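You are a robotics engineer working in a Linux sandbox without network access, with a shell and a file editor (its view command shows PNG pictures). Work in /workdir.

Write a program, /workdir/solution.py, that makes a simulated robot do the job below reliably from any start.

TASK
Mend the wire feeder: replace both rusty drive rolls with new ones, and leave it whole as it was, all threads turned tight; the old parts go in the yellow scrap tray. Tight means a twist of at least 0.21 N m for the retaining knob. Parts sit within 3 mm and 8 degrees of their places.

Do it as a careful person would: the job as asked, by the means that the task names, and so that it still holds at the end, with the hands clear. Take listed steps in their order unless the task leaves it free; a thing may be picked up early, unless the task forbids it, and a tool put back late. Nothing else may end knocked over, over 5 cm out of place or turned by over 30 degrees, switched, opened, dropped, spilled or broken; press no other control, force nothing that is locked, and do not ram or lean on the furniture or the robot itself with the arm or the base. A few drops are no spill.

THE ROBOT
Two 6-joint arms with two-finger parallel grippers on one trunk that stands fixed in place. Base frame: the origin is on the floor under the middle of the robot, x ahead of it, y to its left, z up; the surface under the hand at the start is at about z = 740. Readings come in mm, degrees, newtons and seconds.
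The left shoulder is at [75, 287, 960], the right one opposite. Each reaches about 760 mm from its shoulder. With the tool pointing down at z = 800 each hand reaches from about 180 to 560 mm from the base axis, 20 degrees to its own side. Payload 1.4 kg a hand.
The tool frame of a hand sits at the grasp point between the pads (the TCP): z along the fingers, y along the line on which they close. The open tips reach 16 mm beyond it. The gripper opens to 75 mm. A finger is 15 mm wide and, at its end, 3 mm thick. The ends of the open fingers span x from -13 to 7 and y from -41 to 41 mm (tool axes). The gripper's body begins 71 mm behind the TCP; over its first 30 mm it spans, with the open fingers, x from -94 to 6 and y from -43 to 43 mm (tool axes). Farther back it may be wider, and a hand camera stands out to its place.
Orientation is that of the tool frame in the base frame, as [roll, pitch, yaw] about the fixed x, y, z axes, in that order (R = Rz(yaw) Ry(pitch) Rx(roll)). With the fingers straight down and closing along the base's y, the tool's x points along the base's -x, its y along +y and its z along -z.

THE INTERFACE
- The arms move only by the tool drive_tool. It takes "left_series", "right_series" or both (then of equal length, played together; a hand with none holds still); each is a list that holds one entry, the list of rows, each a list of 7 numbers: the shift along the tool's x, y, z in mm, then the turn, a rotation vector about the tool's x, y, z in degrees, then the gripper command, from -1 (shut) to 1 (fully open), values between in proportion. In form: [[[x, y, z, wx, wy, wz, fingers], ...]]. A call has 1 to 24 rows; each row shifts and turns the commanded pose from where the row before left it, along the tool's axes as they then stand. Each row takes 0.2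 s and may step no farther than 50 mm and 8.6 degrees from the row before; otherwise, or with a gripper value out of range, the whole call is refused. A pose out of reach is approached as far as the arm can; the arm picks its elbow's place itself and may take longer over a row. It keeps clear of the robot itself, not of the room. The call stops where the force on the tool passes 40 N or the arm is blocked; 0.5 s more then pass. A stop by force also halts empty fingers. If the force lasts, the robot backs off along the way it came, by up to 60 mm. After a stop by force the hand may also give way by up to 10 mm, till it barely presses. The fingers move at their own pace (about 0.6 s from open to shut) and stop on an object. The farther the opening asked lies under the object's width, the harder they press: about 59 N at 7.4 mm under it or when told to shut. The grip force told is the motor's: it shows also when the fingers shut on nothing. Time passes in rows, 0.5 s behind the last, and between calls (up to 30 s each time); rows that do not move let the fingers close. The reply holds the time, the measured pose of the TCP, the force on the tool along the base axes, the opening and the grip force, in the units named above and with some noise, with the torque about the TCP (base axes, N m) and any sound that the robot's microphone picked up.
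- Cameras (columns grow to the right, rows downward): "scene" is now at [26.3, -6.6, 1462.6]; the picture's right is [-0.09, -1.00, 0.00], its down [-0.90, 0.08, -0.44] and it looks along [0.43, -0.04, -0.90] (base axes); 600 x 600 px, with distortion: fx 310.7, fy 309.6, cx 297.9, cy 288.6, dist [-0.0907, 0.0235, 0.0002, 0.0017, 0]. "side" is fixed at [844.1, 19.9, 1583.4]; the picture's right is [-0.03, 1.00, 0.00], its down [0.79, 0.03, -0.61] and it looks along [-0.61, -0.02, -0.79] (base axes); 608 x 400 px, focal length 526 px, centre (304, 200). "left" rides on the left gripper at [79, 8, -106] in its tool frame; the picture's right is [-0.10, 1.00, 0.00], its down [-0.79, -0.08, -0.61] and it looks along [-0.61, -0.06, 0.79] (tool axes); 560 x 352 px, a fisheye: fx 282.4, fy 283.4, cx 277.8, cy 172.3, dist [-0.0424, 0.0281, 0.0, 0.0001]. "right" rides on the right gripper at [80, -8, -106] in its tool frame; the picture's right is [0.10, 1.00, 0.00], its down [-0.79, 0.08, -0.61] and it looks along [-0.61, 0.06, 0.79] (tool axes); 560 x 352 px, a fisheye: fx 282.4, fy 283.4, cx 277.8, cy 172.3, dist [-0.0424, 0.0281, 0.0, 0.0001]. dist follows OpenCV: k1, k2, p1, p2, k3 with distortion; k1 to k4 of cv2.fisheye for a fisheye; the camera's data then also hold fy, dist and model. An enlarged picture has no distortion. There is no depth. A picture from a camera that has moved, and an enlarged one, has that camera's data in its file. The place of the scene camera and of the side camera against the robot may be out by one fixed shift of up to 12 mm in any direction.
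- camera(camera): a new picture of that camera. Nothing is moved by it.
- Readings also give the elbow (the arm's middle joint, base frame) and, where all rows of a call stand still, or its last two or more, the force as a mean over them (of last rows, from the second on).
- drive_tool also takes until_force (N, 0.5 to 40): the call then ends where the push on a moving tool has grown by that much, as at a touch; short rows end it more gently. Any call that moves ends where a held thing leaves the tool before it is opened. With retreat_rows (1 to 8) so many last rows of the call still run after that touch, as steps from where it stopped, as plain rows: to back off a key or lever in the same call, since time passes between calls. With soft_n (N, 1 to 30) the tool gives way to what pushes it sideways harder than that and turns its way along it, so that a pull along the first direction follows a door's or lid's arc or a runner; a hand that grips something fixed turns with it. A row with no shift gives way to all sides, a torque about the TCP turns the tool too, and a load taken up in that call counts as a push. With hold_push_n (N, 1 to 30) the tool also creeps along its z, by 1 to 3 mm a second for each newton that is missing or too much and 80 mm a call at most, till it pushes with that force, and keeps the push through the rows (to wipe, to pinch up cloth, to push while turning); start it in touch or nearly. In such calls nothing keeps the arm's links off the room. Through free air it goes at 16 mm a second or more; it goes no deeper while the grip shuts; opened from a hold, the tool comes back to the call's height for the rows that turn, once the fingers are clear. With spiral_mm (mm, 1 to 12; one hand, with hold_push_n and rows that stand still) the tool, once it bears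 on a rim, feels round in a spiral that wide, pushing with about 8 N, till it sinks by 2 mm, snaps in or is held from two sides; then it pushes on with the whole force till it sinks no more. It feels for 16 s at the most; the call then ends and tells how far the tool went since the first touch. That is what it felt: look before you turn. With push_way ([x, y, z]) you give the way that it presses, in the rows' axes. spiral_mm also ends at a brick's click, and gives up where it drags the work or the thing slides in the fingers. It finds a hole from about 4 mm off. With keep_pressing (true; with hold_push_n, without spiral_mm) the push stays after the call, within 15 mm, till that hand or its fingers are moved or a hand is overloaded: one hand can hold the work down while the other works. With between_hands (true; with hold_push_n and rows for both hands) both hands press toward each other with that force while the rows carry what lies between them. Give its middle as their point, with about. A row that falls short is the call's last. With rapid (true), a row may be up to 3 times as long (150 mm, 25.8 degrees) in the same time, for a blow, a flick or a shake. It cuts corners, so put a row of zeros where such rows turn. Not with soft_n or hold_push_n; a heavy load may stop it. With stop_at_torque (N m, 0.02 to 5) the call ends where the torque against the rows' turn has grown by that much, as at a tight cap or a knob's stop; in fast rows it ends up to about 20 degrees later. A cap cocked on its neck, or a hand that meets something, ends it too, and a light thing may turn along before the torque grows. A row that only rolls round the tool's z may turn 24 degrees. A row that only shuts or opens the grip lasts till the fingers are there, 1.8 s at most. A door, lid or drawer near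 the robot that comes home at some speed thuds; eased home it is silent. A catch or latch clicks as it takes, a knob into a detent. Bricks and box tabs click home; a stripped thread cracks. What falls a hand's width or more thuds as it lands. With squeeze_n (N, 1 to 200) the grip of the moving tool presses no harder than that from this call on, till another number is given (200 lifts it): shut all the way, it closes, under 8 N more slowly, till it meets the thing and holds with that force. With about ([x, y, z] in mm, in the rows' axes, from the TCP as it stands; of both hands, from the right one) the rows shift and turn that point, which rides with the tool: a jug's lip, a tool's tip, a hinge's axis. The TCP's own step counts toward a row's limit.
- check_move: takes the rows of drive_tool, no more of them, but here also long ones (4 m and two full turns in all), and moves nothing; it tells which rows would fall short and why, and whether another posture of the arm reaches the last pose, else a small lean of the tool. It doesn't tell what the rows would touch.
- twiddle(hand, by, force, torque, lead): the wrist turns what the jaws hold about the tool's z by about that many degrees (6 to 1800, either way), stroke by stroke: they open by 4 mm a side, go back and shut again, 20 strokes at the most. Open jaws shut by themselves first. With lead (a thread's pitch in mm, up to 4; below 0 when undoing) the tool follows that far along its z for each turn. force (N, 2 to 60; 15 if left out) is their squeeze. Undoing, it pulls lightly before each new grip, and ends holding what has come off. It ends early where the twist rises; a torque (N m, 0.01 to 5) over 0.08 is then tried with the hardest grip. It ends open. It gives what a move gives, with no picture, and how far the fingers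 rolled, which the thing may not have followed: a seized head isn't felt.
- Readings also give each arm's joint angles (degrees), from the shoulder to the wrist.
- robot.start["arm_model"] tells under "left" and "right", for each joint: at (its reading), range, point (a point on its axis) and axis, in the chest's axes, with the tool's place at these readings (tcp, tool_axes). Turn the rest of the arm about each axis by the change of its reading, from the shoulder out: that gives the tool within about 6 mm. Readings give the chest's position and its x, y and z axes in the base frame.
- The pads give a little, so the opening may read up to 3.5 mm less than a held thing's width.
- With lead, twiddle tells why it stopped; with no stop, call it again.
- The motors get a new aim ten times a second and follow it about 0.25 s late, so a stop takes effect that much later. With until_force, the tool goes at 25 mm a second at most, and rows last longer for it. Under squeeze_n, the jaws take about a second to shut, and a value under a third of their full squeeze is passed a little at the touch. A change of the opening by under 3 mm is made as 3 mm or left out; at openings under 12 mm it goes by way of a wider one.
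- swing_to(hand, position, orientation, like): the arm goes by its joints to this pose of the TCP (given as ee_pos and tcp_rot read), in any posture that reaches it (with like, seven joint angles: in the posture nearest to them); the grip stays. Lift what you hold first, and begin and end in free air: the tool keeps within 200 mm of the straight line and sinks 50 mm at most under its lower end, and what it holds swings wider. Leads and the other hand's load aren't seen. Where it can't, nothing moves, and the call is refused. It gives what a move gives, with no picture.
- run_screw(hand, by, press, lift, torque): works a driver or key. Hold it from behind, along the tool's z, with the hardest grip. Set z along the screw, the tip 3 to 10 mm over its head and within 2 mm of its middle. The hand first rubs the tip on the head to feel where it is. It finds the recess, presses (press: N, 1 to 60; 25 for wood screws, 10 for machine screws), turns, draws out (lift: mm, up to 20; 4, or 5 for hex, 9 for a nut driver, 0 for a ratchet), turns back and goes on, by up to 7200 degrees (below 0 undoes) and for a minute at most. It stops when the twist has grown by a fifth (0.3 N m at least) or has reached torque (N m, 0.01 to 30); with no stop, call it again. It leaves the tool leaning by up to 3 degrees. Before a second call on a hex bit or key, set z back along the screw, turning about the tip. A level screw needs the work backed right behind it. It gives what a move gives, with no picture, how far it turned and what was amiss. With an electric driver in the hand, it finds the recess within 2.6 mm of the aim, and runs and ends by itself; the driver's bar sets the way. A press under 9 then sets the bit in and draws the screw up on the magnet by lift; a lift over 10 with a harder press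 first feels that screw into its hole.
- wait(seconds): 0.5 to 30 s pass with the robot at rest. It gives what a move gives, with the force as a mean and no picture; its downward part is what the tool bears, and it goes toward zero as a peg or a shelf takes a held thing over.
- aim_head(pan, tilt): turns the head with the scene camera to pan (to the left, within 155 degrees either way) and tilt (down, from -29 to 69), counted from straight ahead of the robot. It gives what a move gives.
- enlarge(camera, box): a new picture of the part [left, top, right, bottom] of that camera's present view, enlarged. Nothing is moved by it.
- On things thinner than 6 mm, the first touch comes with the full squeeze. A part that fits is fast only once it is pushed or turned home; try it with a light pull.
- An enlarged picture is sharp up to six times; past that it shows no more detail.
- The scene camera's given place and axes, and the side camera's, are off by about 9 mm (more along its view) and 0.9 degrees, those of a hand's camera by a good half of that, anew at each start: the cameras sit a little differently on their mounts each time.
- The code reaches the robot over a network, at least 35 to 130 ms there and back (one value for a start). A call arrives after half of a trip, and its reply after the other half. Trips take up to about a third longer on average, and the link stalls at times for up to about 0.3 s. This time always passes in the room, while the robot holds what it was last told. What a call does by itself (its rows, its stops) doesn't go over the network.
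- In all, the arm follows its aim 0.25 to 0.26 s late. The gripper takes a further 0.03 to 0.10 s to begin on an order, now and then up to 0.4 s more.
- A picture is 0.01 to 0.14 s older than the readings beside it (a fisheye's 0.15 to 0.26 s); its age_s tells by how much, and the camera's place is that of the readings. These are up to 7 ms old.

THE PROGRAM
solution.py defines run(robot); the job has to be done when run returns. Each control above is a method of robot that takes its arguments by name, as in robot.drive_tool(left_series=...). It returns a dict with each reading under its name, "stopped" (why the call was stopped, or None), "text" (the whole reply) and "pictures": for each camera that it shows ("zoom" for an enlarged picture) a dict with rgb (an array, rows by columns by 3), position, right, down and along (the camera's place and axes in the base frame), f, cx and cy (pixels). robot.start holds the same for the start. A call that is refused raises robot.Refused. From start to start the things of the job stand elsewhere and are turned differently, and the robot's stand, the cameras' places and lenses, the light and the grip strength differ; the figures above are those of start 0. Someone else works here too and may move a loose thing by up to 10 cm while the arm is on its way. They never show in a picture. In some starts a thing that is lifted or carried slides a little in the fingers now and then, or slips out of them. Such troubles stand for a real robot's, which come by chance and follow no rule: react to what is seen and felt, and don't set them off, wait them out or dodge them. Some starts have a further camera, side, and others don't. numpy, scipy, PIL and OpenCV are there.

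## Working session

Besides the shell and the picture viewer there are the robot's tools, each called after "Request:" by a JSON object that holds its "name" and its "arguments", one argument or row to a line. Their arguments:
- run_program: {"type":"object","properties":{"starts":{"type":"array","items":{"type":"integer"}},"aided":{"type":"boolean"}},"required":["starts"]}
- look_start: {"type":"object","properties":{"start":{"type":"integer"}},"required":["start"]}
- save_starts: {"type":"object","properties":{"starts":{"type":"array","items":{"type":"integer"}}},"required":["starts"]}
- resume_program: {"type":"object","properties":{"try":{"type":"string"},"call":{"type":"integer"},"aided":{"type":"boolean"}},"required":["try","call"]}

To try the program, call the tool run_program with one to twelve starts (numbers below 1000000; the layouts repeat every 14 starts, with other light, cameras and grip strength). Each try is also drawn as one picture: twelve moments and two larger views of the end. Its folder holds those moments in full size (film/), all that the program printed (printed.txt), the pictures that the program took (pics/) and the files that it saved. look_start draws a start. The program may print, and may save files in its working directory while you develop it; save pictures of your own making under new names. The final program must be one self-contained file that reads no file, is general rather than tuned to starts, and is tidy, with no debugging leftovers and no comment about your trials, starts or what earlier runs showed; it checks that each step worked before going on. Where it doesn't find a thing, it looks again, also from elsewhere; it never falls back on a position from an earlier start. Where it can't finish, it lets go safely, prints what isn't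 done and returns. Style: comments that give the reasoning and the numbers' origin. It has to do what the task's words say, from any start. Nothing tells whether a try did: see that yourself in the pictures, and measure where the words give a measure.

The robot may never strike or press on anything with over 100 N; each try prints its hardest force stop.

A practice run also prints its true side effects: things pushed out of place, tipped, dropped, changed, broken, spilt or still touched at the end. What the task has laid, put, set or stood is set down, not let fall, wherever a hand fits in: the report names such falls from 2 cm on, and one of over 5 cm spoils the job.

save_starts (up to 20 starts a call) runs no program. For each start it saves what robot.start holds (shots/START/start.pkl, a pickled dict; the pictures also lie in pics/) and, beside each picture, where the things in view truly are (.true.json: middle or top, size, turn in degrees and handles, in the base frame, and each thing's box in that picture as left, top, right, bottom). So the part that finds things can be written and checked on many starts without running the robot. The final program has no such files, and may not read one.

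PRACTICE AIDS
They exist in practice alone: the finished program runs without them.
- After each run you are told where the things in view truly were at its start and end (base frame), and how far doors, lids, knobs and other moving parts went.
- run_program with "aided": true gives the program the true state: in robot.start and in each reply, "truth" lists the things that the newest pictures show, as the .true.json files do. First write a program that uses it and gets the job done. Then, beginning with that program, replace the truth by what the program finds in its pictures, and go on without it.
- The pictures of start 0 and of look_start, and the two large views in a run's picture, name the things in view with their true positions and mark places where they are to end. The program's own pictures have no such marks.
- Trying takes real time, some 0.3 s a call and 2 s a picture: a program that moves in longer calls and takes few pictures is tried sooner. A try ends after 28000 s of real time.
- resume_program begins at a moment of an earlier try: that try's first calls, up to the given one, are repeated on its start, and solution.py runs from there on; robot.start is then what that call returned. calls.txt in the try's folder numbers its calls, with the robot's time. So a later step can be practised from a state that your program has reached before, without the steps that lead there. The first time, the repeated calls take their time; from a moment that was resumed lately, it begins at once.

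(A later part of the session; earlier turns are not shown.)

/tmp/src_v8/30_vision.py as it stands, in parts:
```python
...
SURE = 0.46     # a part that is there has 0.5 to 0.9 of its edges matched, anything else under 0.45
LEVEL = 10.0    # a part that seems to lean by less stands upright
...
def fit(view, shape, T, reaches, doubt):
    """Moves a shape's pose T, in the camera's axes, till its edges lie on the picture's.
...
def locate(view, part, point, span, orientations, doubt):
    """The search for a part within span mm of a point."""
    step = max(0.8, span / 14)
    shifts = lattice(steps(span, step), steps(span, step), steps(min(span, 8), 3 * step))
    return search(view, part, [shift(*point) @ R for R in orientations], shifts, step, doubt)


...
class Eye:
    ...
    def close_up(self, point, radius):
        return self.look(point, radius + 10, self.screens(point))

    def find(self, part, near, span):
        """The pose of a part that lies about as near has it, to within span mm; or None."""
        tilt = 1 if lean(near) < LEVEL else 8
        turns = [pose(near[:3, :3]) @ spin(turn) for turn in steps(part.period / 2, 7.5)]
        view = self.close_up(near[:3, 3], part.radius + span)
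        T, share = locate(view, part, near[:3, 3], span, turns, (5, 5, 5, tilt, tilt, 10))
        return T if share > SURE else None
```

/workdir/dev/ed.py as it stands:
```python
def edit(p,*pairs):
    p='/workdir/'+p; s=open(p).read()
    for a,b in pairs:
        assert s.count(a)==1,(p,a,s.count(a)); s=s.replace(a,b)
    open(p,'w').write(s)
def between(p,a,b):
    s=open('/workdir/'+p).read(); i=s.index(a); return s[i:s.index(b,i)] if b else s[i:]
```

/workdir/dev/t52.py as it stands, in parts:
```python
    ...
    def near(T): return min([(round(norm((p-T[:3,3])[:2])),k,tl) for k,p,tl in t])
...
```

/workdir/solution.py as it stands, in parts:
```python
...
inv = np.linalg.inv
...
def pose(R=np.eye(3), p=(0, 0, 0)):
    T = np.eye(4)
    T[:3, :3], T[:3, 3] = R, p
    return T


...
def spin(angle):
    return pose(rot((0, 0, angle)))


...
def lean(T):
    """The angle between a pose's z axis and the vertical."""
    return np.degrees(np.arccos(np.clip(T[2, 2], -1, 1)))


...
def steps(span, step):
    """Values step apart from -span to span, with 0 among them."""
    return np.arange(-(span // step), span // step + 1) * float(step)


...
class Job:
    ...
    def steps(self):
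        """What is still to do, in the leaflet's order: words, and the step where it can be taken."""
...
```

```bash
cd /workdir; python3 - <<'E'
exec(open('dev/ed.py').read())
old=between('src/30_vision.py',"        tilt = 1 if lean(near) < LEVEL else 8\n        turns",None)
new='''        tilt = 1 if lean(near) < LEVEL else 8
        doubt, turns = (5, 5, 5, tilt, tilt, 10), [spin(turn) for turn in steps(part.period / 2, 7.5)]
        view = self.close_up(near[:3, 3], part.radius + span)
        T, share = locate(view, part, near[:3, 3], span, [pose(near[:3, :3]) @ turn for turn in turns], doubt)
        if share <= SURE:
            return None
        # Only its bore shows how a roll is turned, and the quick score can miss that: each turn gets a full fit.
        fits = [fit(view, part, inv(view.place) @ T @ turn, (6, 4, 3, 2, 2), doubt) for turn in turns]
        turned, better = max(fits, key=lambda result: result[1])
        return view.place @ turned if better > share else T
'''
edit('src/30_vision.py',(old,new))
E
tail -16 src/30_vision.py; dev/mk.sh; awk 'length>120' solution.py; python3 -m pyflakes solution.py 2>&1 | head; cp -r src /tmp/src_v9; cat src/35_table.py src/40_arm.py
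```

```text
    def close_up(self, point, radius):
        return self.look(point, radius + 10, self.screens(point))

    def find(self, part, near, span):
        """The pose of a part that lies about as near has it, to within span mm; or None."""
        tilt = 1 if lean(near) < LEVEL else 8
        doubt, turns = (5, 5, 5, tilt, tilt, 10), [spin(turn) for turn in steps(part.period / 2, 7.5)]
        view = self.close_up(near[:3, 3], part.radius + span)
        T, share = locate(view, part, near[:3, 3], span, [pose(near[:3, :3]) @ turn for turn in turns], doubt)
        if share <= SURE:
            return None
        # Only its bore shows how a roll is turned, and the quick score can miss that: each turn gets a full fit.
        fits = [fit(view, part, inv(view.place) @ T @ turn, (6, 4, 3, 2, 2), doubt) for turn in turns]
        turned, better = max(fits, key=lambda result: result[1])
        return view.place @ turned if better > share else T
1966 lines
python3.13: No module named pyflakes
# ---------------------------------------------------------------- the table from above

CELL = 2.0
XS, YS = steps(400, CELL), steps(700, CELL)


def cells(points):
    """The map's rows and columns at these places."""
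    index = np.round((points[..., :2] - [XS[0], YS[0]]) / CELL)
    return np.clip(index, 0, [len(XS) - 1, len(YS) - 1]).astype(np.int32)


def disc(radius):
    return cv2.getStructuringElement(cv2.MORPH_ELLIPSE, (2 * int(round(radius / CELL)) + 1,) * 2)


class Map:
    """A picture redrawn from straight above, as if all in it lay at the height z.
    What lies behind the prisms counts as not seen."""

    def __init__(self, view, z, prisms=()):
        Q = apply(inv(view.place), lattice(XS, YS, [z])).reshape(len(XS), len(YS), 3)
        pixels = view.pixels(Q)
        self.z, self.rgb = z, sample(view.smooth, pixels)
        hidden = cv2.dilate(sample(view.paint(inv(view.place), prisms), pixels, cv2.INTER_NEAREST), disc(4)) > 0
        self.seen = view.clear(pixels) & (Q[..., 2] > 0.3 * norm(Q, axis=2)) & ~hidden
        tint = tints(self.rgb)
        self.red, self.yellow = tint[..., 0] > 0.24, tint[..., 1] > 0.18
        # The cameras' casts differ, so the table's colour is taken from the picture itself.
        around = self.seen & ~self.yellow & (abs(XS[:, None]) < 150) & (abs(YS) < 450)
        table = np.median(tint[around], axis=0) if around.any() else np.zeros(2)
        self.odd = (norm(tint - table, axis=2) > 0.045) & ~self.yellow
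        # Whatever is wider than any part: the leaflet, the floor.
        self.bulk = cv2.morphologyEx(np.uint8(self.odd & ~hidden), cv2.MORPH_OPEN, disc(32)) > 0

    def spots(self, mask, size, on, off, least, unseen=0.4):
        """The poses, best first, where mask is set on one band and not on another, if given.

        The bands are in mm outside the outline of a circle (size is its radius) or of a
        rectangle (size is its two sides). What isn't seen counts with the share unseen.
        """
        mask = np.where(self.seen, mask, unseen).astype(np.float32)
        is_round = np.isscalar(size)
        side = steps((size if is_round else norm(size) / 2) + 35, CELL)
        turns, scores = [0] if is_round else np.arange(-90, 90, 3), []
        for turn in turns:
            uv = abs(apply(spin(-turn), lattice(side, side))[:, :2]).reshape(len(side), len(side), 2)
            outside = norm(uv, axis=2) - size if is_round else (uv - np.array(size) / 2).max(2)
            bands = [(outside >= low) & (outside <= high) for low, high in filter(None, (on, off))]
            scores.append(cv2.filter2D(mask, -1, sum(sign * band / band.sum() for sign, band in zip((1, -1), bands))))
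        best, poses = np.max(scores, axis=0), []
        while best.max() > least and len(poses) < 20:
            i, j = np.unravel_index(best.argmax(), best.shape)
            turn = turns[np.argmax([score[i, j] for score in scores])]
            poses.append(shift(XS[i], YS[j], self.z) @ spin(turn))
            cv2.circle(best, (int(j), int(i)), int(1.5 * np.max(size) / CELL), 0, -1)
        return poses


# ---------------------------------------------------------------- what a hand may run into

def finger_points(opening):
    sections = np.vstack([np.linspace(a, b, 6) for a, b in zip(FINGER, FINGER[1:])])
    return np.array([(x, sign * (opening / 2 + y), z) for z, back, front, thick in sections
                     for x in np.linspace(back, front, 8) for y in (0, thick) for sign in (1, -1)])


# In tool axes: the gripper's body as the task gives it, the wrist, and the camera on its stalk.
BODY = np.vstack([lattice(np.linspace(-94, 6, 8), np.linspace(-43, 43, 7), (-71, -105)),
                  lattice((-90, -50, -10), (-40, 0, 40), (-150, -220)),
                  lattice((72, 100), (-22, 0, 22), (-98, -128))])


class Obstacles:
    """The heights of everything on the table, grown by a margin; a hand that
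    is free at a pose is also free all the way up from it."""

    def __init__(self, prisms, wall, margin):
        heights = wall * np.float32(LEAFLET_TOP)
        for outline, _, top, _ in sorted(prisms, key=lambda prism: prism[2]):
            cv2.fillPoly(heights, [cells(outline)[:, ::-1].copy()], float(top))
        self.margin = margin
        self.near, self.far = cv2.dilate(heights, disc(margin)), cv2.dilate(heights, disc(margin + 8))

    def headroom(self, T, fingers):
        """How far a hand with these points at its end could sink from T."""
        tips, body = apply(T, fingers), apply(T, BODY)
        return min((tips[:, 2] - self.near[tuple(cells(tips).T)]).min() + 0.5,
                   (body[:, 2] - self.far[tuple(cells(body).T)]).min() - self.margin - 6)

    def free(self, T, fingers):
        return self.headroom(T, fingers) > 0
# ---------------------------------------------------------------- the arms

TRAVEL_Z = 145.0    # the tool's height on long ways: the finger tips then pass 22 mm over a fitted knob
SAG = 12.0          # how far a moving hand may be under its way; the task speaks of a centimetre


class Chain:
    """One arm's kinematics, from the model that the robot gives at the start."""

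    JOINTS = [0, 1, 3, 4, 5, 6]     # the third of the seven readings never moves

    def __init__(self, start, side):
        model, chest = start['arm_model'][side], np.array(start['chest position'])
        self.at, limits, points, axes = (
            np.array(model[key], float)[self.JOINTS] for key in ('at', 'range', 'point', 'axis'))
        self.points = points + chest
        self.axes = axes / norm(axes, axis=1)[:, None]
        self.low, self.high = limits.T
        self.tool = squared(model['tool_axes'], model['tcp'] + chest)
        # The elbow's reading with the arm stretched out. Near it the joints have to
        # race for a small move of the tool, and overshoot, so it is never sent there.
        upper, lower = np.diff(self.points[1:4, ::2], axis=0)
        self.straight = self.at[2] - np.degrees(np.arccos(upper @ lower / norm(upper) / norm(lower)))
        self.low[2] = self.straight + 14

    def forward(self, q):
        """The tool's pose, and how it changes per degree of each joint."""
        R, p, axes, points = np.eye(3), np.zeros(3), [], []
        for axis, point, angle in zip(self.axes, self.points, q - self.at):
            axes.append(R @ axis)
            points.append(R @ point + p)
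            R = R @ rot(axis * angle)
            p = points[-1] - R @ point
        T = pose(R, p) @ self.tool
        return T, np.c_[np.radians(np.cross(axes, T[:3, 3] - points)), axes].T

    def inverse(self, T, q, low=-np.inf, high=np.inf):
        """The joints for pose T, near q. Where a joint is at low or high, the
        position is kept and the orientation gives way."""
        q, weight = np.array(q, float), np.array([1, 1, 1, .3, .3, .3])
        for _ in range(40):
            F, J = self.forward(q)
            J, miss = J * weight[:, None], gap(F, T) * weight
            step = np.linalg.solve(J.T @ J + 1e-4 * np.eye(6), J.T @ miss)
            ended = ((q <= low) & (step < 0)) | ((q >= high) & (step > 0))
            if ended.any():
                J[:, ended] = 0
                step = np.linalg.solve(J.T @ J + 1e-4 * np.eye(6), J.T @ miss)
            size = abs(step).max()
            q = np.clip(q + step * min(1, 20 / max(size, 1e-9)), low, high)
            if size < 0.01:
                break
        return q

    def seed(self, T):
        """Joints to start the search from: the arm faces the pose, half
        stretched, and the last joint makes up the yaw."""
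        x, y = T[:2, 3] - self.points[0, :2]
        bearing = np.degrees(np.arctan2(y, x))
        yaw = np.degrees(np.arctan2(-T[0, 1], T[1, 1]))
        first, last = self.axes[0] @ UP, -self.axes[5] @ self.tool[:3, 2]     # the arms are mirrored
        return np.clip([first * bearing, 40, 90, 50, 90, last * wrap(yaw - bearing)], self.low, self.high)


class Arm:
    """An arm that is told where its tool is truly to go.

    The joints read up to some degrees wrong. Each look at the feeder tells where
    the hand truly is, and a Kalman filter puts that down to six joint offsets
    and a shift of the arm's foot, so that it carries over to other postures.
    """

    # A joint rests this many degrees short of its command (measured by
    # reversing each joint in small steps).
    STICTION = np.array([.22, .65, .35, .2, .28, .28])

    def __init__(self, robot, side):
        self.robot, self.side = robot, side
        self.chain = Chain(robot.start, side)
        self.base = shift(z=-TABLE_Z)   # the robot's base in the feeder's frame, once that is found
        self.errors = np.zeros(9)
        self.doubt = np.diag([1.0, 1, 1, 2, 2, 2, 12, 12, 5]) ** 2
        self.rest = np.zeros(6)         # what the latest look left unexplained
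        self.opening = 75.0             # as commanded
        self.barred = []                # poses at which the robot's own body was in the way
        self.take(robot.start)
        self.command = self.reading

    def take(self, reply):
        def value(name):
            return np.array(reply[f'{self.side}_{name}'], float)
        roll, pitch, yaw = value('tcp_rot')
        self.reading = pose(rot((0, 0, yaw)) @ rot((0, pitch, 0)) @ rot((roll, 0, 0)), value('ee_pos'))
        self.q = self.chain.inverse(self.reading, value('joint angles')[Chain.JOINTS])
        self.told = {key: value(name).tolist() for key, name in (
            ('position', 'ee_pos'), ('orientation', 'tcp_rot'), ('like', 'joint angles'))}
        self.force, self.torque = value('ft_force'), value('ft_torque')
        self.width = float(value('width'))

    def modelled(self, q):
        return shift(*self.errors[6:]) @ self.base @ self.chain.forward(q + self.errors[:6])[0]

    def placed(self, q):
        """Where the tool truly is when the joints read q."""
        return nudged(self.modelled(q), self.rest)

    @property
    def now(self):
        return self.placed(self.q)

    def learn(self, T):
        """Takes in that the tool has been seen to be at T."""
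        self.doubt += np.diag([.05] * 6 + [.3] * 3) ** 2
        J = self.chain.forward(self.q + self.errors[:6])[1]
        H = np.c_[np.kron(np.eye(2), self.base[:3, :3]) @ J, np.eye(6)[:, :3]]
        gain = self.doubt @ H.T @ inv(H @ self.doubt @ H.T + np.diag([.8] * 3 + [.25] * 3) ** 2)
        self.errors += gain @ gap(self.modelled(self.q), T)
        self.doubt -= gain @ H @ self.doubt
        self.rest = gap(self.modelled(self.q), T)

    def joints(self, T, near=None):
        """The readings at which the tool is truly at T, or as near as it gets."""
        T = inv(self.base) @ shift(*-self.errors[6:]) @ nudged(T, -self.rest)
        q, offsets = self.chain.seed(T) if near is None else near, self.errors[:6]
        # 2 degrees are kept from each end, for the friction lead.
        return self.chain.inverse(T, q + offsets, self.chain.low + offsets + 2, self.chain.high + offsets - 2) - offsets

    def reaches(self, T, bend=0, slack=0.5):
        """Whether the tool gets to T with the elbow still bent by so many degrees."""
        if (norm(T[:3, 3] - apply(self.base, self.chain.points[1])) > 700
                or any(norm(gap(T, P)[:3]) < 30 and norm(gap(T, P)[3:]) < 18 for P in self.barred)):
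            return False
        q = self.joints(T)
        return q[2] + self.errors[2] > self.chain.straight + bend and abs(gap(self.placed(q), T)).max() < slack

    def works_at(self, T, bend=35):
        """Whether the tool gets to T, and can also rise from it."""
        return self.reaches(T, bend) and self.reaches(shift(z=22) @ T, slack=2.5)

    def send(self, steps, **options):
        """Plays (joints, opening) pairs as rows; None for the joints stands still."""
        for first in range(0, len(steps), 24):
            rows = []
            for q, self.opening in steps[first:first + 24]:
                row = np.zeros(6)
                if q is not None:
                    # The robot rounds a row to 0.1; unless that is followed
                    # here, its command and ours drift apart.
                    D = inv(self.command) @ self.chain.forward(q)[0]
                    row = np.r_[D[:3, 3], rotvec(D[:3, :3])].round(1)
                    self.command = self.command @ pose(rot(row[3:]), row[:3])
                rows.append([*row.tolist(), float(np.clip(self.opening / 37.5 - 1, -1, 1))])
            reply = self.robot.drive_tool(**{self.side + '_series': [rows]}, **options)
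            self.take(reply)
            if reply['stopped']:
                self.give_up(reply['stopped'])
            if 'out of reach' in reply['text']:
                if "robot's body" in reply['text']:
                    self.barred += [self.now, self.placed(self.chain.inverse(self.command, self.q))]
                self.give_up('a row was out of reach')

    def give_up(self, why):
        """Rows are steps from the robot's command, which isn't known once some have
        been left out. A swing to where the tool already is makes it known again."""
        self.command = self.reading
        with suppress(self.robot.Refused):
            self.take(self.robot.swing_to(hand=self.side, **self.told))
        raise Setback(f'the {self.side} hand did not get through ({why})')

    def rows(self, way, pace, turn, lead=True):
        """Joint commands through the joint positions of way, at most pace mm
        and turn degrees apart, each ahead by the friction it will meet."""
        out, last, ahead = [], self.chain.inverse(self.command, self.q), np.zeros(6)
        before = self.q
        for q in way:
            if lead:
                ahead = np.clip(ahead + (q - before) / 0.3, -1, 1)
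            goal, before = q + ahead * self.STICTION, q
            poses = [self.chain.forward(last + (goal - last) * t)[0] for t in np.linspace(0, 1, 7)]
            gaps = np.array([gap(A, B) for A, B in zip(poses, poses[1:])])
            n = int(6 * max(norm(gaps[:, :3], axis=1).max() / pace, norm(gaps[:, 3:], axis=1).max() / turn)) + 1
            out += [last + (goal - last) * (i + 1) / n for i in range(n)]
            last = goal
        return out

    def through(self, poses, q=None):
        way = [self.q if q is None else q]
        for T in poses:
            way.append(self.joints(T, way[-1]))
        return way[1:]

    def move(self, T, pace=30, opening=None):
        """A straight move, for short ways."""
        self.play(self.rows(self.through(line(self.now, T)), pace, 8) + [None], opening)

    def travel(self, T, opening=None, rooms=(), load=None):
        """A long way: up, across, and down to T. The way across is straight, or bowed as far
        as it takes to be free in one of the rooms. load is the points of what the fingers hold."""
        A, B = (shift(z=max(0, TRAVEL_Z - P[2, 3])) @ P for P in (self.now, T))
        step, turn = gap(A, B)[:3], self.joints(T) - self.q
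        pace = 35 if load is None else 22
        shares = np.linspace(0, 1, int(max(norm(step) / (0.85 * pace), abs(turn).max() / 15)) + 2)

        shoulder = apply(self.base, self.chain.points[0])[:2]
        nearest = min(200, *(norm(P[:2, 3] - shoulder) for P in (A, B)))

        def across(bow):
            for share in shares:
                place = shift(*(A[:3, 3] + share * step + np.sin(np.pi * share) * np.array(bow)))
                # Within some 170 mm of the shoulder, the hand's camera would meet the arm's foot.
                out = place[:2, 3] - shoulder
                place[:2, 3] = shoulder + out * max(1, nearest / norm(out))
                # The wrist goes evenly from one posture to the other, so it stays in its range.
                P = self.placed(self.q + share * turn)
                yield place @ spin(self.bearing(place) - self.bearing(P)) @ pose(P[:3, :3])

        points = finger_points(self.width if opening is None else opening)
        ways = [list(across((x, 0, z))) for z in (0, 50) for x in (0, -40, 40, -80, -120)]
        free = (way for room in rooms for way in ways if all(room.headroom(P, points) > SAG for P in way[1:-1]))
        way = next(free, None) if rooms else ways[0]
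        if way is None:
            raise Setback(f'the {self.side} hand has no free way')
        if load is not None:
            way = self.lowered(way, T, rooms[0], np.vstack([points, load]))
        way = line(self.now, way[0]) + way[1:] + line(way[-1], T)
        self.play(self.rows(self.through(way), pace, 8) + [None] * 3, opening)
        if norm(gap(self.now, T)[:3]) > 20:
            self.give_up('it was held up on its way')

    def lowered(self, way, T, room, points):
        """The way to T as low as is safe, so that a part that slips doesn't fall far. It
        still clears the tray's rim everywhere, for the tray may have been moved."""
        spare = [min(room.headroom(P, points), apply(P, points)[:, 2].min() - TRAY_RIM) - SAG - 5 for P in way]
        # The arm cuts corners, so each pose is also high enough for its neighbours.
        spare = [min(spare[max(i - 1, 0):i + 2]) for i in range(len(way))]
        for end, P in ((0, self.now), (-1, T)):
            spare[end] = min(spare[end], way[end][2, 3] - P[2, 3])
        return [shift(z=-max(sink, 0)) @ P for sink, P in zip(spare, way)]

    def station(self, x, y, z, yaw):
        """A pose in the robot's base frame, given for the left arm and mirrored for the right."""
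        sign = 1 if self.side == 'left' else -1
        return self.base @ shift(x, sign * y, z) @ aim(sign * yaw, 0)

    def bearing(self, T):
        """The yaw at which the wrist is midway in its range at this place."""
        x, y = T[:2, 3] - apply(self.base, self.chain.points[0])[:2]
        return np.degrees(np.arctan2(y, x))

    def play(self, rows, opening=None, **options):
        opening = self.opening if opening is None else opening
        self.send([(q, opening) for q in rows], **options)

    def grip(self, opening):
        self.play([None, None], opening)

    def relax(self):
        """Sends the arm to where it is, which takes off whatever it presses with."""
        self.play(self.rows([self.q], 30, 8, lead=False) + [None])

    def settle(self, T, within=0.5, height=1.0):
        """Creeps to T against the joints' friction; a joint that hasn't
        budged gets a little more each time."""
        more = np.zeros(6)
        for _ in range(8):
            miss = gap(self.now, T)
            if norm(miss[:2]) < within and abs(miss[2]) < height and norm(miss[3:]) < 1:
                return True
            before, step = self.q, self.joints(T, self.q) - self.q
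            way = np.sign(step) * (abs(step) > 0.06)
            more = np.where(more * way > 0, more, 0)
            self.play(self.rows([before + step + 0.85 * way * self.STICTION + more], 30, 8, lead=False))
            more = np.where(abs(self.q - before) < 0.05, more + 0.1 * way, 0)
        return False
```

Request:
{"name": "run_program", "arguments": {
  "starts": [247,248,249,250,251,252,253,254,255,256,257,258]
}}

```text
start 247: the program ran to its end; ended at 626 s after 390 calls; force stops 0; side effects: none; picture: runs/052_start247/film.png
truly, at the start (base frame, mm): drive roll middle [387.0, 270.0, 746.0], turned 171.0 degrees; drive roll middle [251.0, 384.0, 746.0], turned 38.0 degrees; retaining knob middle [345.0, 134.0, 835.0], turned -90.0 degrees; retaining knob middle [345.0, 66.0, 835.0], turned -90.0 degrees; rusty drive roll middle [345.0, 134.0, 817.0], turned -90.0 degrees; rusty drive roll middle [345.0, 66.0, 817.0], turned -90.0 degrees; feeder scrap top [246.0, -158.0, 744.0], turned -83.0 degrees; yellow scrap tray middle [246.0, -158.0, 755.0], turned -83.0 degrees; wire feeder leaflet middle [582.0, 7.0, 873.0], turned -105.0 degrees
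truly, at the end (base frame, mm): drive roll middle [345.0, 66.0, 817.0], turned 150.0 degrees; drive roll middle [345.0, 134.0, 817.0], turned -90.0 degrees; retaining knob middle [345.0, 134.0, 835.0], turned -98.0 degrees; retaining knob middle [345.0, 66.0, 835.0], turned -94.0 degrees; rusty drive roll middle [245.0, -124.0, 750.0], turned -114.0 degrees; rusty drive roll middle [253.0, -190.0, 750.0], turned -54.0 degrees; feeder scrap top [246.0, -158.0, 744.0], turned -83.0 degrees; yellow scrap tray middle [246.0, -158.0, 755.0], turned -83.0 degrees
Both rolls are replaced, and the knobs are tightened with 0.61 and 0.47 N m.

start 248: the program ran to its end; ended at 642 s after 393 calls; force stops 0; side effects: none; picture: runs/052_start248/film.png
truly, at the start (base frame, mm): drive roll middle [450.0, 338.0, 746.0], turned -140.0 degrees; drive roll middle [279.0, 345.0, 746.0], turned -131.0 degrees; retaining knob middle [395.0, 134.0, 835.0], turned -90.0 degrees; retaining knob middle [395.0, 66.0, 835.0], turned -90.0 degrees; rusty drive roll middle [395.0, 134.0, 817.0], turned -90.0 degrees; rusty drive roll middle [395.0, 66.0, 817.0], turned -90.0 degrees; feeder scrap top [338.0, -197.0, 744.0], turned -78.0 degrees; yellow scrap tray middle [338.0, -197.0, 755.0], turned -78.0 degrees; wire feeder leaflet middle [691.0, 195.0, 873.0], turned -94.0 degrees
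truly, at the end (base frame, mm): drive roll middle [395.0, 66.0, 817.0], turned -150.0 degrees; drive roll middle [395.0, 134.0, 817.0], turned 150.0 degrees; retaining knob middle [395.0, 134.0, 835.0], turned -94.0 degrees; retaining knob middle [395.0, 66.0, 835.0], turned -87.0 degrees; rusty drive roll middle [346.0, -222.0, 750.0], turned -168.0 degrees; rusty drive roll middle [335.0, -166.0, 750.0], turned -108.0 degrees; feeder scrap top [338.0, -197.0, 744.0], turned -78.0 degrees; yellow scrap tray middle [338.0, -197.0, 755.0], turned -78.0 degrees
Setback in fitting the right new roll: the left hand did not get through (stopped in row 7 (left hand): the held thing left the tool; the commanded pose is now the measured one).
Both rolls are replaced, and the knobs are tightened with 0.41 and 0.43 N m.

start 249: the program ran to its end; ended at 620 s after 393 calls; force stops 0; side effects: none; picture: runs/052_start249/film.png
truly, at the start (base frame, mm): drive roll middle [427.0, 115.0, 746.0], turned -130.0 degrees; drive roll middle [337.0, 167.0, 746.0], turned 124.0 degrees; retaining knob middle [445.0, -66.0, 835.0], turned -90.0 degrees; retaining knob middle [445.0, -134.0, 835.0], turned -90.0 degrees; rusty drive roll middle [445.0, -66.0, 817.0], turned -90.0 degrees; rusty drive roll middle [445.0, -134.0, 817.0], turned -90.0 degrees; feeder scrap top [426.0, -428.0, 744.0], turned -106.0 degrees; yellow scrap tray middle [426.0, -428.0, 755.0], turned -106.0 degrees
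truly, at the end (base frame, mm): drive roll middle [445.0, -134.0, 817.0], turned -150.0 degrees; drive roll middle [445.0, -66.0, 817.0], turned 90.0 degrees; retaining knob middle [445.0, -66.0, 835.0], turned -94.0 degrees; retaining knob middle [445.0, -134.0, 835.0], turned -95.0 degrees; rusty drive roll middle [439.0, -399.0, 750.0], turned -78.0 degrees; rusty drive roll middle [421.0, -457.0, 750.0], turned -138.0 degrees; feeder scrap top [426.0, -428.0, 744.0], turned -106.0 degrees; yellow scrap tray middle [426.0, -428.0, 755.0], turned -106.0 degrees
Both rolls are replaced, and the knobs are tightened with 0.57 and 0.51 N m.

start 250: the program ran to its end; ended at 623 s after 380 calls; force stops 0; side effects: none; picture: runs/052_start250/film.png
truly, at the start (base frame, mm): drive roll middle [363.0, 211.0, 746.0], turned 42.0 degrees; drive roll middle [492.0, 155.0, 746.0], turned -58.0 degrees; retaining knob middle [445.0, 34.0, 835.0], turned -90.0 degrees; retaining knob middle [445.0, -34.0, 835.0], turned -90.0 degrees; rusty drive roll middle [445.0, 34.0, 817.0], turned -90.0 degrees; rusty drive roll middle [445.0, -34.0, 817.0], turned -90.0 degrees; feeder scrap top [424.0, -306.0, 744.0], turned -65.0 degrees; yellow scrap tray middle [424.0, -306.0, 755.0], turned -65.0 degrees
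truly, at the end (base frame, mm): drive roll middle [445.0, 34.0, 817.0], turned 30.0 degrees; drive roll middle [445.0, -34.0, 817.0], turned -150.0 degrees; retaining knob middle [445.0, 34.0, 835.0], turned -109.0 degrees; retaining knob middle [445.0, -34.0, 835.0], turned -94.0 degrees; rusty drive roll middle [438.0, -332.0, 750.0], turned -156.0 degrees; rusty drive roll middle [414.0, -279.0, 750.0], turned -96.0 degrees; feeder scrap top [424.0, -306.0, 744.0], turned -65.0 degrees; yellow scrap tray middle [424.0, -306.0, 755.0], turned -65.0 degrees
Both rolls are replaced, and the knobs are tightened with 0.61 and 0.62 N m.

start 251: the program ran to its end; ended at 683 s after 453 calls; force stops 0; side effects: none; picture: runs/052_start251/film.png
truly, at the start (base frame, mm): drive roll middle [474.0, 139.0, 746.0], turned -17.0 degrees; drive roll middle [320.0, 47.0, 746.0], turned -105.0 degrees; retaining knob middle [445.0, -66.0, 835.0], turned -90.0 degrees; retaining knob middle [445.0, -134.0, 835.0], turned -90.0 degrees; rusty drive roll middle [445.0, -66.0, 817.0], turned -90.0 degrees; rusty drive roll middle [445.0, -134.0, 817.0], turned -90.0 degrees; feeder scrap top [434.0, -425.0, 744.0], turned -58.0 degrees; yellow scrap tray middle [434.0, -425.0, 755.0], turned -58.0 degrees; wire feeder leaflet middle [705.0, -98.0, 873.0], turned -96.0 degrees
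truly, at the end (base frame, mm): drive roll middle [445.0, -66.0, 817.0], turned -91.0 degrees; drive roll middle [445.0, -134.0, 817.0], turned -150.0 degrees; retaining knob middle [445.0, -66.0, 835.0], turned -94.0 degrees; retaining knob middle [445.0, -134.0, 835.0], turned -106.0 degrees; rusty drive roll middle [455.0, -451.0, 750.0], turned -87.0 degrees; rusty drive roll middle [425.0, -400.0, 750.0], turned -147.0 degrees; feeder scrap top [434.0, -427.0, 744.0], turned -58.0 degrees; yellow scrap tray middle [434.0, -427.0, 755.0], turned -58.0 degrees
Setback in fitting the left new roll: the left hand did not get through (stopped in row 10 (left hand): the held thing left the tool; the commanded pose is now the measured one).
Setback in fitting the left new roll: the new roll is not where it was.
Both rolls are replaced, and the knobs are tightened with 0.55 and 0.65 N m.

start 252: the program ran to its end; ended at 629 s after 384 calls; force stops 0; side effects: none; picture: runs/052_start252/film.png
truly, at the start (base frame, mm): drive roll middle [317.0, 221.0, 746.0], turned 124.0 degrees; drive roll middle [286.0, -4.0, 746.0], turned -72.0 degrees; retaining knob middle [395.0, 34.0, 835.0], turned -90.0 degrees; retaining knob middle [395.0, -34.0, 835.0], turned -90.0 degrees; rusty drive roll middle [395.0, 34.0, 817.0], turned -90.0 degrees; rusty drive roll middle [395.0, -34.0, 817.0], turned -90.0 degrees; feeder scrap top [374.0, -261.0, 744.0], turned -51.0 degrees; yellow scrap tray middle [374.0, -261.0, 755.0], turned -51.0 degrees; wire feeder leaflet middle [640.0, 100.0, 873.0], turned -90.0 degrees
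truly, at the end (base frame, mm): drive roll middle [395.0, 34.0, 817.0], turned 90.0 degrees; drive roll middle [395.0, -34.0, 817.0], turned -150.0 degrees; retaining knob middle [395.0, 34.0, 835.0], turned -109.0 degrees; retaining knob middle [395.0, -34.0, 835.0], turned -93.0 degrees; rusty drive roll middle [397.0, -285.0, 750.0], turned -81.0 degrees; rusty drive roll middle [359.0, -239.0, 750.0], turned -141.0 degrees; feeder scrap top [374.0, -262.0, 744.0], turned -51.0 degrees; yellow scrap tray middle [374.0, -262.0, 755.0], turned -51.0 degrees
Both rolls are replaced, and the knobs are tightened with 0.51 and 0.44 N m.

start 253: the program ran to its end; ended at 609 s after 389 calls; force stops 0; side effects: none; picture: runs/052_start253/film.png
truly, at the start (base frame, mm): drive roll middle [338.0, 324.0, 746.0], turned 126.0 degrees; drive roll middle [504.0, 192.0, 746.0], turned -140.0 degrees; retaining knob middle [445.0, 34.0, 835.0], turned -90.0 degrees; retaining knob middle [445.0, -34.0, 835.0], turned -90.0 degrees; rusty drive roll middle [445.0, 34.0, 817.0], turned -90.0 degrees; rusty drive roll middle [445.0, -34.0, 817.0], turned -90.0 degrees; feeder scrap top [510.0, -286.0, 744.0], turned -85.0 degrees; yellow scrap tray middle [510.0, -286.0, 755.0], turned -85.0 degrees
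truly, at the end (base frame, mm): drive roll middle [445.0, 34.0, 817.0], turned 90.0 degrees; drive roll middle [445.0, -34.0, 817.0], turned 150.0 degrees; retaining knob middle [445.0, 34.0, 835.0], turned -95.0 degrees; retaining knob middle [445.0, -34.0, 835.0], turned -90.0 degrees; rusty drive roll middle [513.0, -312.0, 750.0], turned -177.0 degrees; rusty drive roll middle [510.0, -255.0, 750.0], turned -117.0 degrees; feeder scrap top [510.0, -286.0, 744.0], turned -85.0 degrees
Both rolls are replaced, and the knobs are tightened with 0.52 and 0.38 N m.

start 254: the program ran to its end; ended at 700 s after 482 calls; force stops 0; side effects: none; picture: runs/052_start254/film.png
truly, at the start (base frame, mm): drive roll middle [524.0, 145.0, 746.0], turned -157.0 degrees; drive roll middle [393.0, 276.0, 746.0], turned 56.0 degrees; retaining knob middle [495.0, 34.0, 835.0], turned -90.0 degrees; retaining knob middle [495.0, -34.0, 835.0], turned -90.0 degrees; rusty drive roll middle [495.0, 34.0, 817.0], turned -90.0 degrees; rusty drive roll middle [495.0, -34.0, 817.0], turned -90.0 degrees; feeder scrap top [446.0, -227.0, 744.0], turned -101.0 degrees; yellow scrap tray middle [446.0, -227.0, 755.0], turned -101.0 degrees
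truly, at the end (base frame, mm): drive roll middle [495.0, -34.0, 817.0], turned -87.0 degrees; drive roll middle [495.0, 34.0, 817.0], turned 31.0 degrees; retaining knob middle [495.0, 34.0, 835.0], turned -109.0 degrees; retaining knob middle [495.0, -34.0, 835.0], turned -109.0 degrees; rusty drive roll middle [463.0, -199.0, 750.0], turned -72.0 degrees; rusty drive roll middle [445.0, -256.0, 750.0], turned -132.0 degrees; feeder scrap top [446.0, -227.0, 744.0], turned -101.0 degrees
Both rolls are replaced, and the knobs are tightened with 0.54 and 0.50 N m.

start 255: the program ran to its end; ended at 631 s after 396 calls; force stops 0; side effects: none; picture: runs/052_start255/film.png
truly, at the start (base frame, mm): drive roll middle [454.0, 254.0, 746.0], turned -27.0 degrees; drive roll middle [343.0, 14.0, 746.0], turned 109.0 degrees; retaining knob middle [445.0, 84.0, 835.0], turned -90.0 degrees; retaining knob middle [445.0, 16.0, 835.0], turned -90.0 degrees; rusty drive roll middle [445.0, 84.0, 817.0], turned -90.0 degrees; rusty drive roll middle [445.0, 16.0, 817.0], turned -90.0 degrees; feeder scrap top [364.0, -262.0, 744.0], turned -72.0 degrees; yellow scrap tray middle [364.0, -262.0, 755.0], turned -72.0 degrees; wire feeder leaflet middle [675.0, 99.0, 873.0], turned -84.0 degrees
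truly, at the end (base frame, mm): drive roll middle [445.0, 84.0, 817.0], turned -30.0 degrees; drive roll middle [445.0, 16.0, 817.0], turned -30.0 degrees; retaining knob middle [445.0, 84.0, 835.0], turned -89.0 degrees; retaining knob middle [445.0, 16.0, 835.0], turned -95.0 degrees; rusty drive roll middle [378.0, -288.0, 750.0], turned -162.0 degrees; rusty drive roll middle [359.0, -234.0, 750.0], turned -102.0 degrees; feeder scrap top [364.0, -262.0, 744.0], turned -72.0 degrees; yellow scrap tray middle [364.0, -262.0, 755.0], turned -72.0 degrees
Both rolls are replaced, and the knobs are tightened with 0.38 and 0.47 N m.

start 256: the program ran to its end; ended at 649 s after 427 calls; force stops 0; side effects: none; picture: runs/052_start256/film.png
truly, at the start (base frame, mm): drive roll middle [525.0, 265.0, 746.0], turned 154.0 degrees; drive roll middle [550.0, 382.0, 746.0], turned -79.0 degrees; retaining knob middle [495.0, 134.0, 835.0], turned -90.0 degrees; retaining knob middle [495.0, 66.0, 835.0], turned -90.0 degrees; rusty drive roll middle [495.0, 134.0, 817.0], turned -90.0 degrees; rusty drive roll middle [495.0, 66.0, 817.0], turned -90.0 degrees; feeder scrap top [476.0, -163.0, 744.0], turned -102.0 degrees; yellow scrap tray middle [476.0, -163.0, 755.0], turned -102.0 degrees
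truly, at the end (base frame, mm): drive roll middle [495.0, 66.0, 817.0], turned 150.0 degrees; drive roll middle [495.0, 134.0, 817.0], turned -90.0 degrees; retaining knob middle [495.0, 134.0, 835.0], turned -92.0 degrees; retaining knob middle [495.0, 66.0, 835.0], turned -46.0 degrees; rusty drive roll middle [471.0, -128.0, 750.0], turned -132.0 degrees; rusty drive roll middle [474.0, -190.0, 750.0], turned -132.0 degrees; feeder scrap top [477.0, -163.0, 744.0], turned -102.0 degrees
Setback in fitting the right new roll: the new roll is not where it was.
Both rolls are replaced, and the knobs are tightened with 0.46 and 0.56 N m.

start 257: the program ran to its end; ended at 590 s after 373 calls; force stops 0; side effects: none; picture: runs/052_start257/film.png
truly, at the start (base frame, mm): drive roll middle [500.0, 369.0, 746.0], turned -92.0 degrees; drive roll middle [313.0, 266.0, 746.0], turned 85.0 degrees; retaining knob middle [395.0, 84.0, 835.0], turned -90.0 degrees; retaining knob middle [395.0, 16.0, 835.0], turned -90.0 degrees; rusty drive roll middle [395.0, 84.0, 817.0], turned -90.0 degrees; rusty drive roll middle [395.0, 16.0, 817.0], turned -90.0 degrees; feeder scrap top [329.0, -214.0, 744.0], turned -119.0 degrees; yellow scrap tray middle [329.0, -214.0, 755.0], turned -119.0 degrees; wire feeder leaflet middle [619.0, -22.0, 873.0], turned -102.0 degrees
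truly, at the end (base frame, mm): drive roll middle [395.0, 84.0, 817.0], turned -150.0 degrees; drive roll middle [395.0, 16.0, 817.0], turned 30.0 degrees; retaining knob middle [395.0, 84.0, 835.0], turned -92.0 degrees; retaining knob middle [395.0, 16.0, 835.0], turned -91.0 degrees; rusty drive roll middle [348.0, -190.0, 750.0], turned -150.0 degrees; rusty drive roll middle [318.0, -240.0, 750.0], turned -150.0 degrees; feeder scrap top [329.0, -214.0, 744.0], turned -119.0 degrees; yellow scrap tray middle [329.0, -214.0, 755.0], turned -119.0 degrees
Both rolls are replaced, and the knobs are tightened with 0.49 and 0.45 N m.

start 258: the program ran to its end; ended at 598 s after 379 calls; force stops 0; side effects: none; picture: runs/052_start258/film.png
truly, at the start (base frame, mm): drive roll middle [323.0, 57.0, 746.0], turned 125.0 degrees; drive roll middle [548.0, 437.0, 746.0], turned 79.0 degrees; retaining knob middle [445.0, 134.0, 835.0], turned -90.0 degrees; retaining knob middle [445.0, 66.0, 835.0], turned -90.0 degrees; rusty drive roll middle [445.0, 134.0, 817.0], turned -90.0 degrees; rusty drive roll middle [445.0, 66.0, 817.0], turned -90.0 degrees; feeder scrap top [397.0, -158.0, 744.0], turned -103.0 degrees; yellow scrap tray middle [397.0, -158.0, 755.0], turned -103.0 degrees; wire feeder leaflet middle [695.0, 190.0, 873.0], turned -89.0 degrees
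truly, at the end (base frame, mm): drive roll middle [445.0, 66.0, 817.0], turned 150.0 degrees; drive roll middle [445.0, 134.0, 817.0], turned 30.0 degrees; retaining knob middle [445.0, 134.0, 835.0], turned -93.0 degrees; retaining knob middle [445.0, 66.0, 835.0], turned -89.0 degrees; rusty drive roll middle [404.0, -128.0, 750.0], turned -132.0 degrees; rusty drive roll middle [394.0, -188.0, 750.0], turned -132.0 degrees; feeder scrap top [397.0, -158.0, 744.0], turned -103.0 degrees
Both rolls are replaced, and the knobs are tightened with 0.54 and 0.41 N m.
```

```bash
cd /workdir; ls runs/052_start256 runs/052_start256/film; cat runs/052_start256/printed.txt; tail -75 runs/052_start256/calls.txt | cut -c1-220
```

```text
runs/052_start256:
calls.txt
film
film.png
pics
printed.txt
solution.py

runs/052_start256/film:
00_0s.png
01_30s.png
02_54s.png
03_90s.png
04_115s.png
05_167s.png
06_207s.png
07_296s.png
08_365s.png
09_501s.png
10_588s.png
11_649s.png
Setback in fitting the right new roll: the new roll is not where it was.
Both rolls are replaced, and the knobs are tightened with 0.46 and 0.56 N m.
353 541.1 s drive_tool
354 541.9 s drive_tool
355 543.6 s drive_tool
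356 544.6 s drive_tool
357 548.6 s drive_tool
358 550.5 s drive_tool
359 551.5 s drive_tool
360 554.1 s drive_tool
361 556.7 s drive_tool
362 559.3 s drive_tool
363 561.9 s drive_tool
364 565.2 s drive_tool
365 567.8 s drive_tool
366 570.3 s drive_tool
367 572.9 s drive_tool
368 575.5 s drive_tool
369 578.1 s drive_tool
370 580.7 s drive_tool
371 583.3 s drive_tool
372 585.8 s drive_tool
373 588.4 s drive_tool
374 591.2 s drive_tool
375 593.7 s drive_tool
376 596.3 s drive_tool
377 598.0 s drive_tool
378 598.7 s drive_tool
379 599.5 s drive_tool
380 600.3 s drive_tool
381 601.0 s drive_tool
382 601.8 s drive_tool
383 602.5 s drive_tool
384 603.3 s drive_tool
385 604.2 s drive_tool
386 605.0 s drive_tool
387 605.8 s drive_tool
388 606.5 s drive_tool
389 609.1 s drive_tool
390 610.9 s drive_tool
391 611.6 s drive_tool
392 612.4 s drive_tool
393 613.3 s drive_tool
394 614.1 s drive_tool
395 614.9 s drive_tool
396 615.7 s drive_tool
397 616.5 s drive_tool
398 617.2 s drive_tool
399 618.0 s drive_tool
400 618.8 s drive_tool
401 619.5 s drive_tool
402 622.1 s drive_tool
403 623.7 s drive_tool
404 624.5 s drive_tool
405 625.3 s drive_tool
406 626.0 s drive_tool
407 626.8 s drive_tool
408 627.5 s drive_tool
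409 628.4 s drive_tool
410 629.2 s drive_tool
411 630.0 s drive_tool
412 630.8 s drive_tool
413 631.5 s drive_tool
414 632.3 s drive_tool
415 635.0 s drive_tool
416 636.8 s drive_tool
417 637.6 s drive_tool
418 638.5 s drive_tool
419 639.8 s drive_tool
420 641.1 s drive_tool
421 641.2 s enlarge
422 641.2 s enlarge
423 646.9 s drive_tool
424 647.7 s drive_tool
425 647.8 s camera
426 648.8 s enlarge
427 649.3 s enlarge
```

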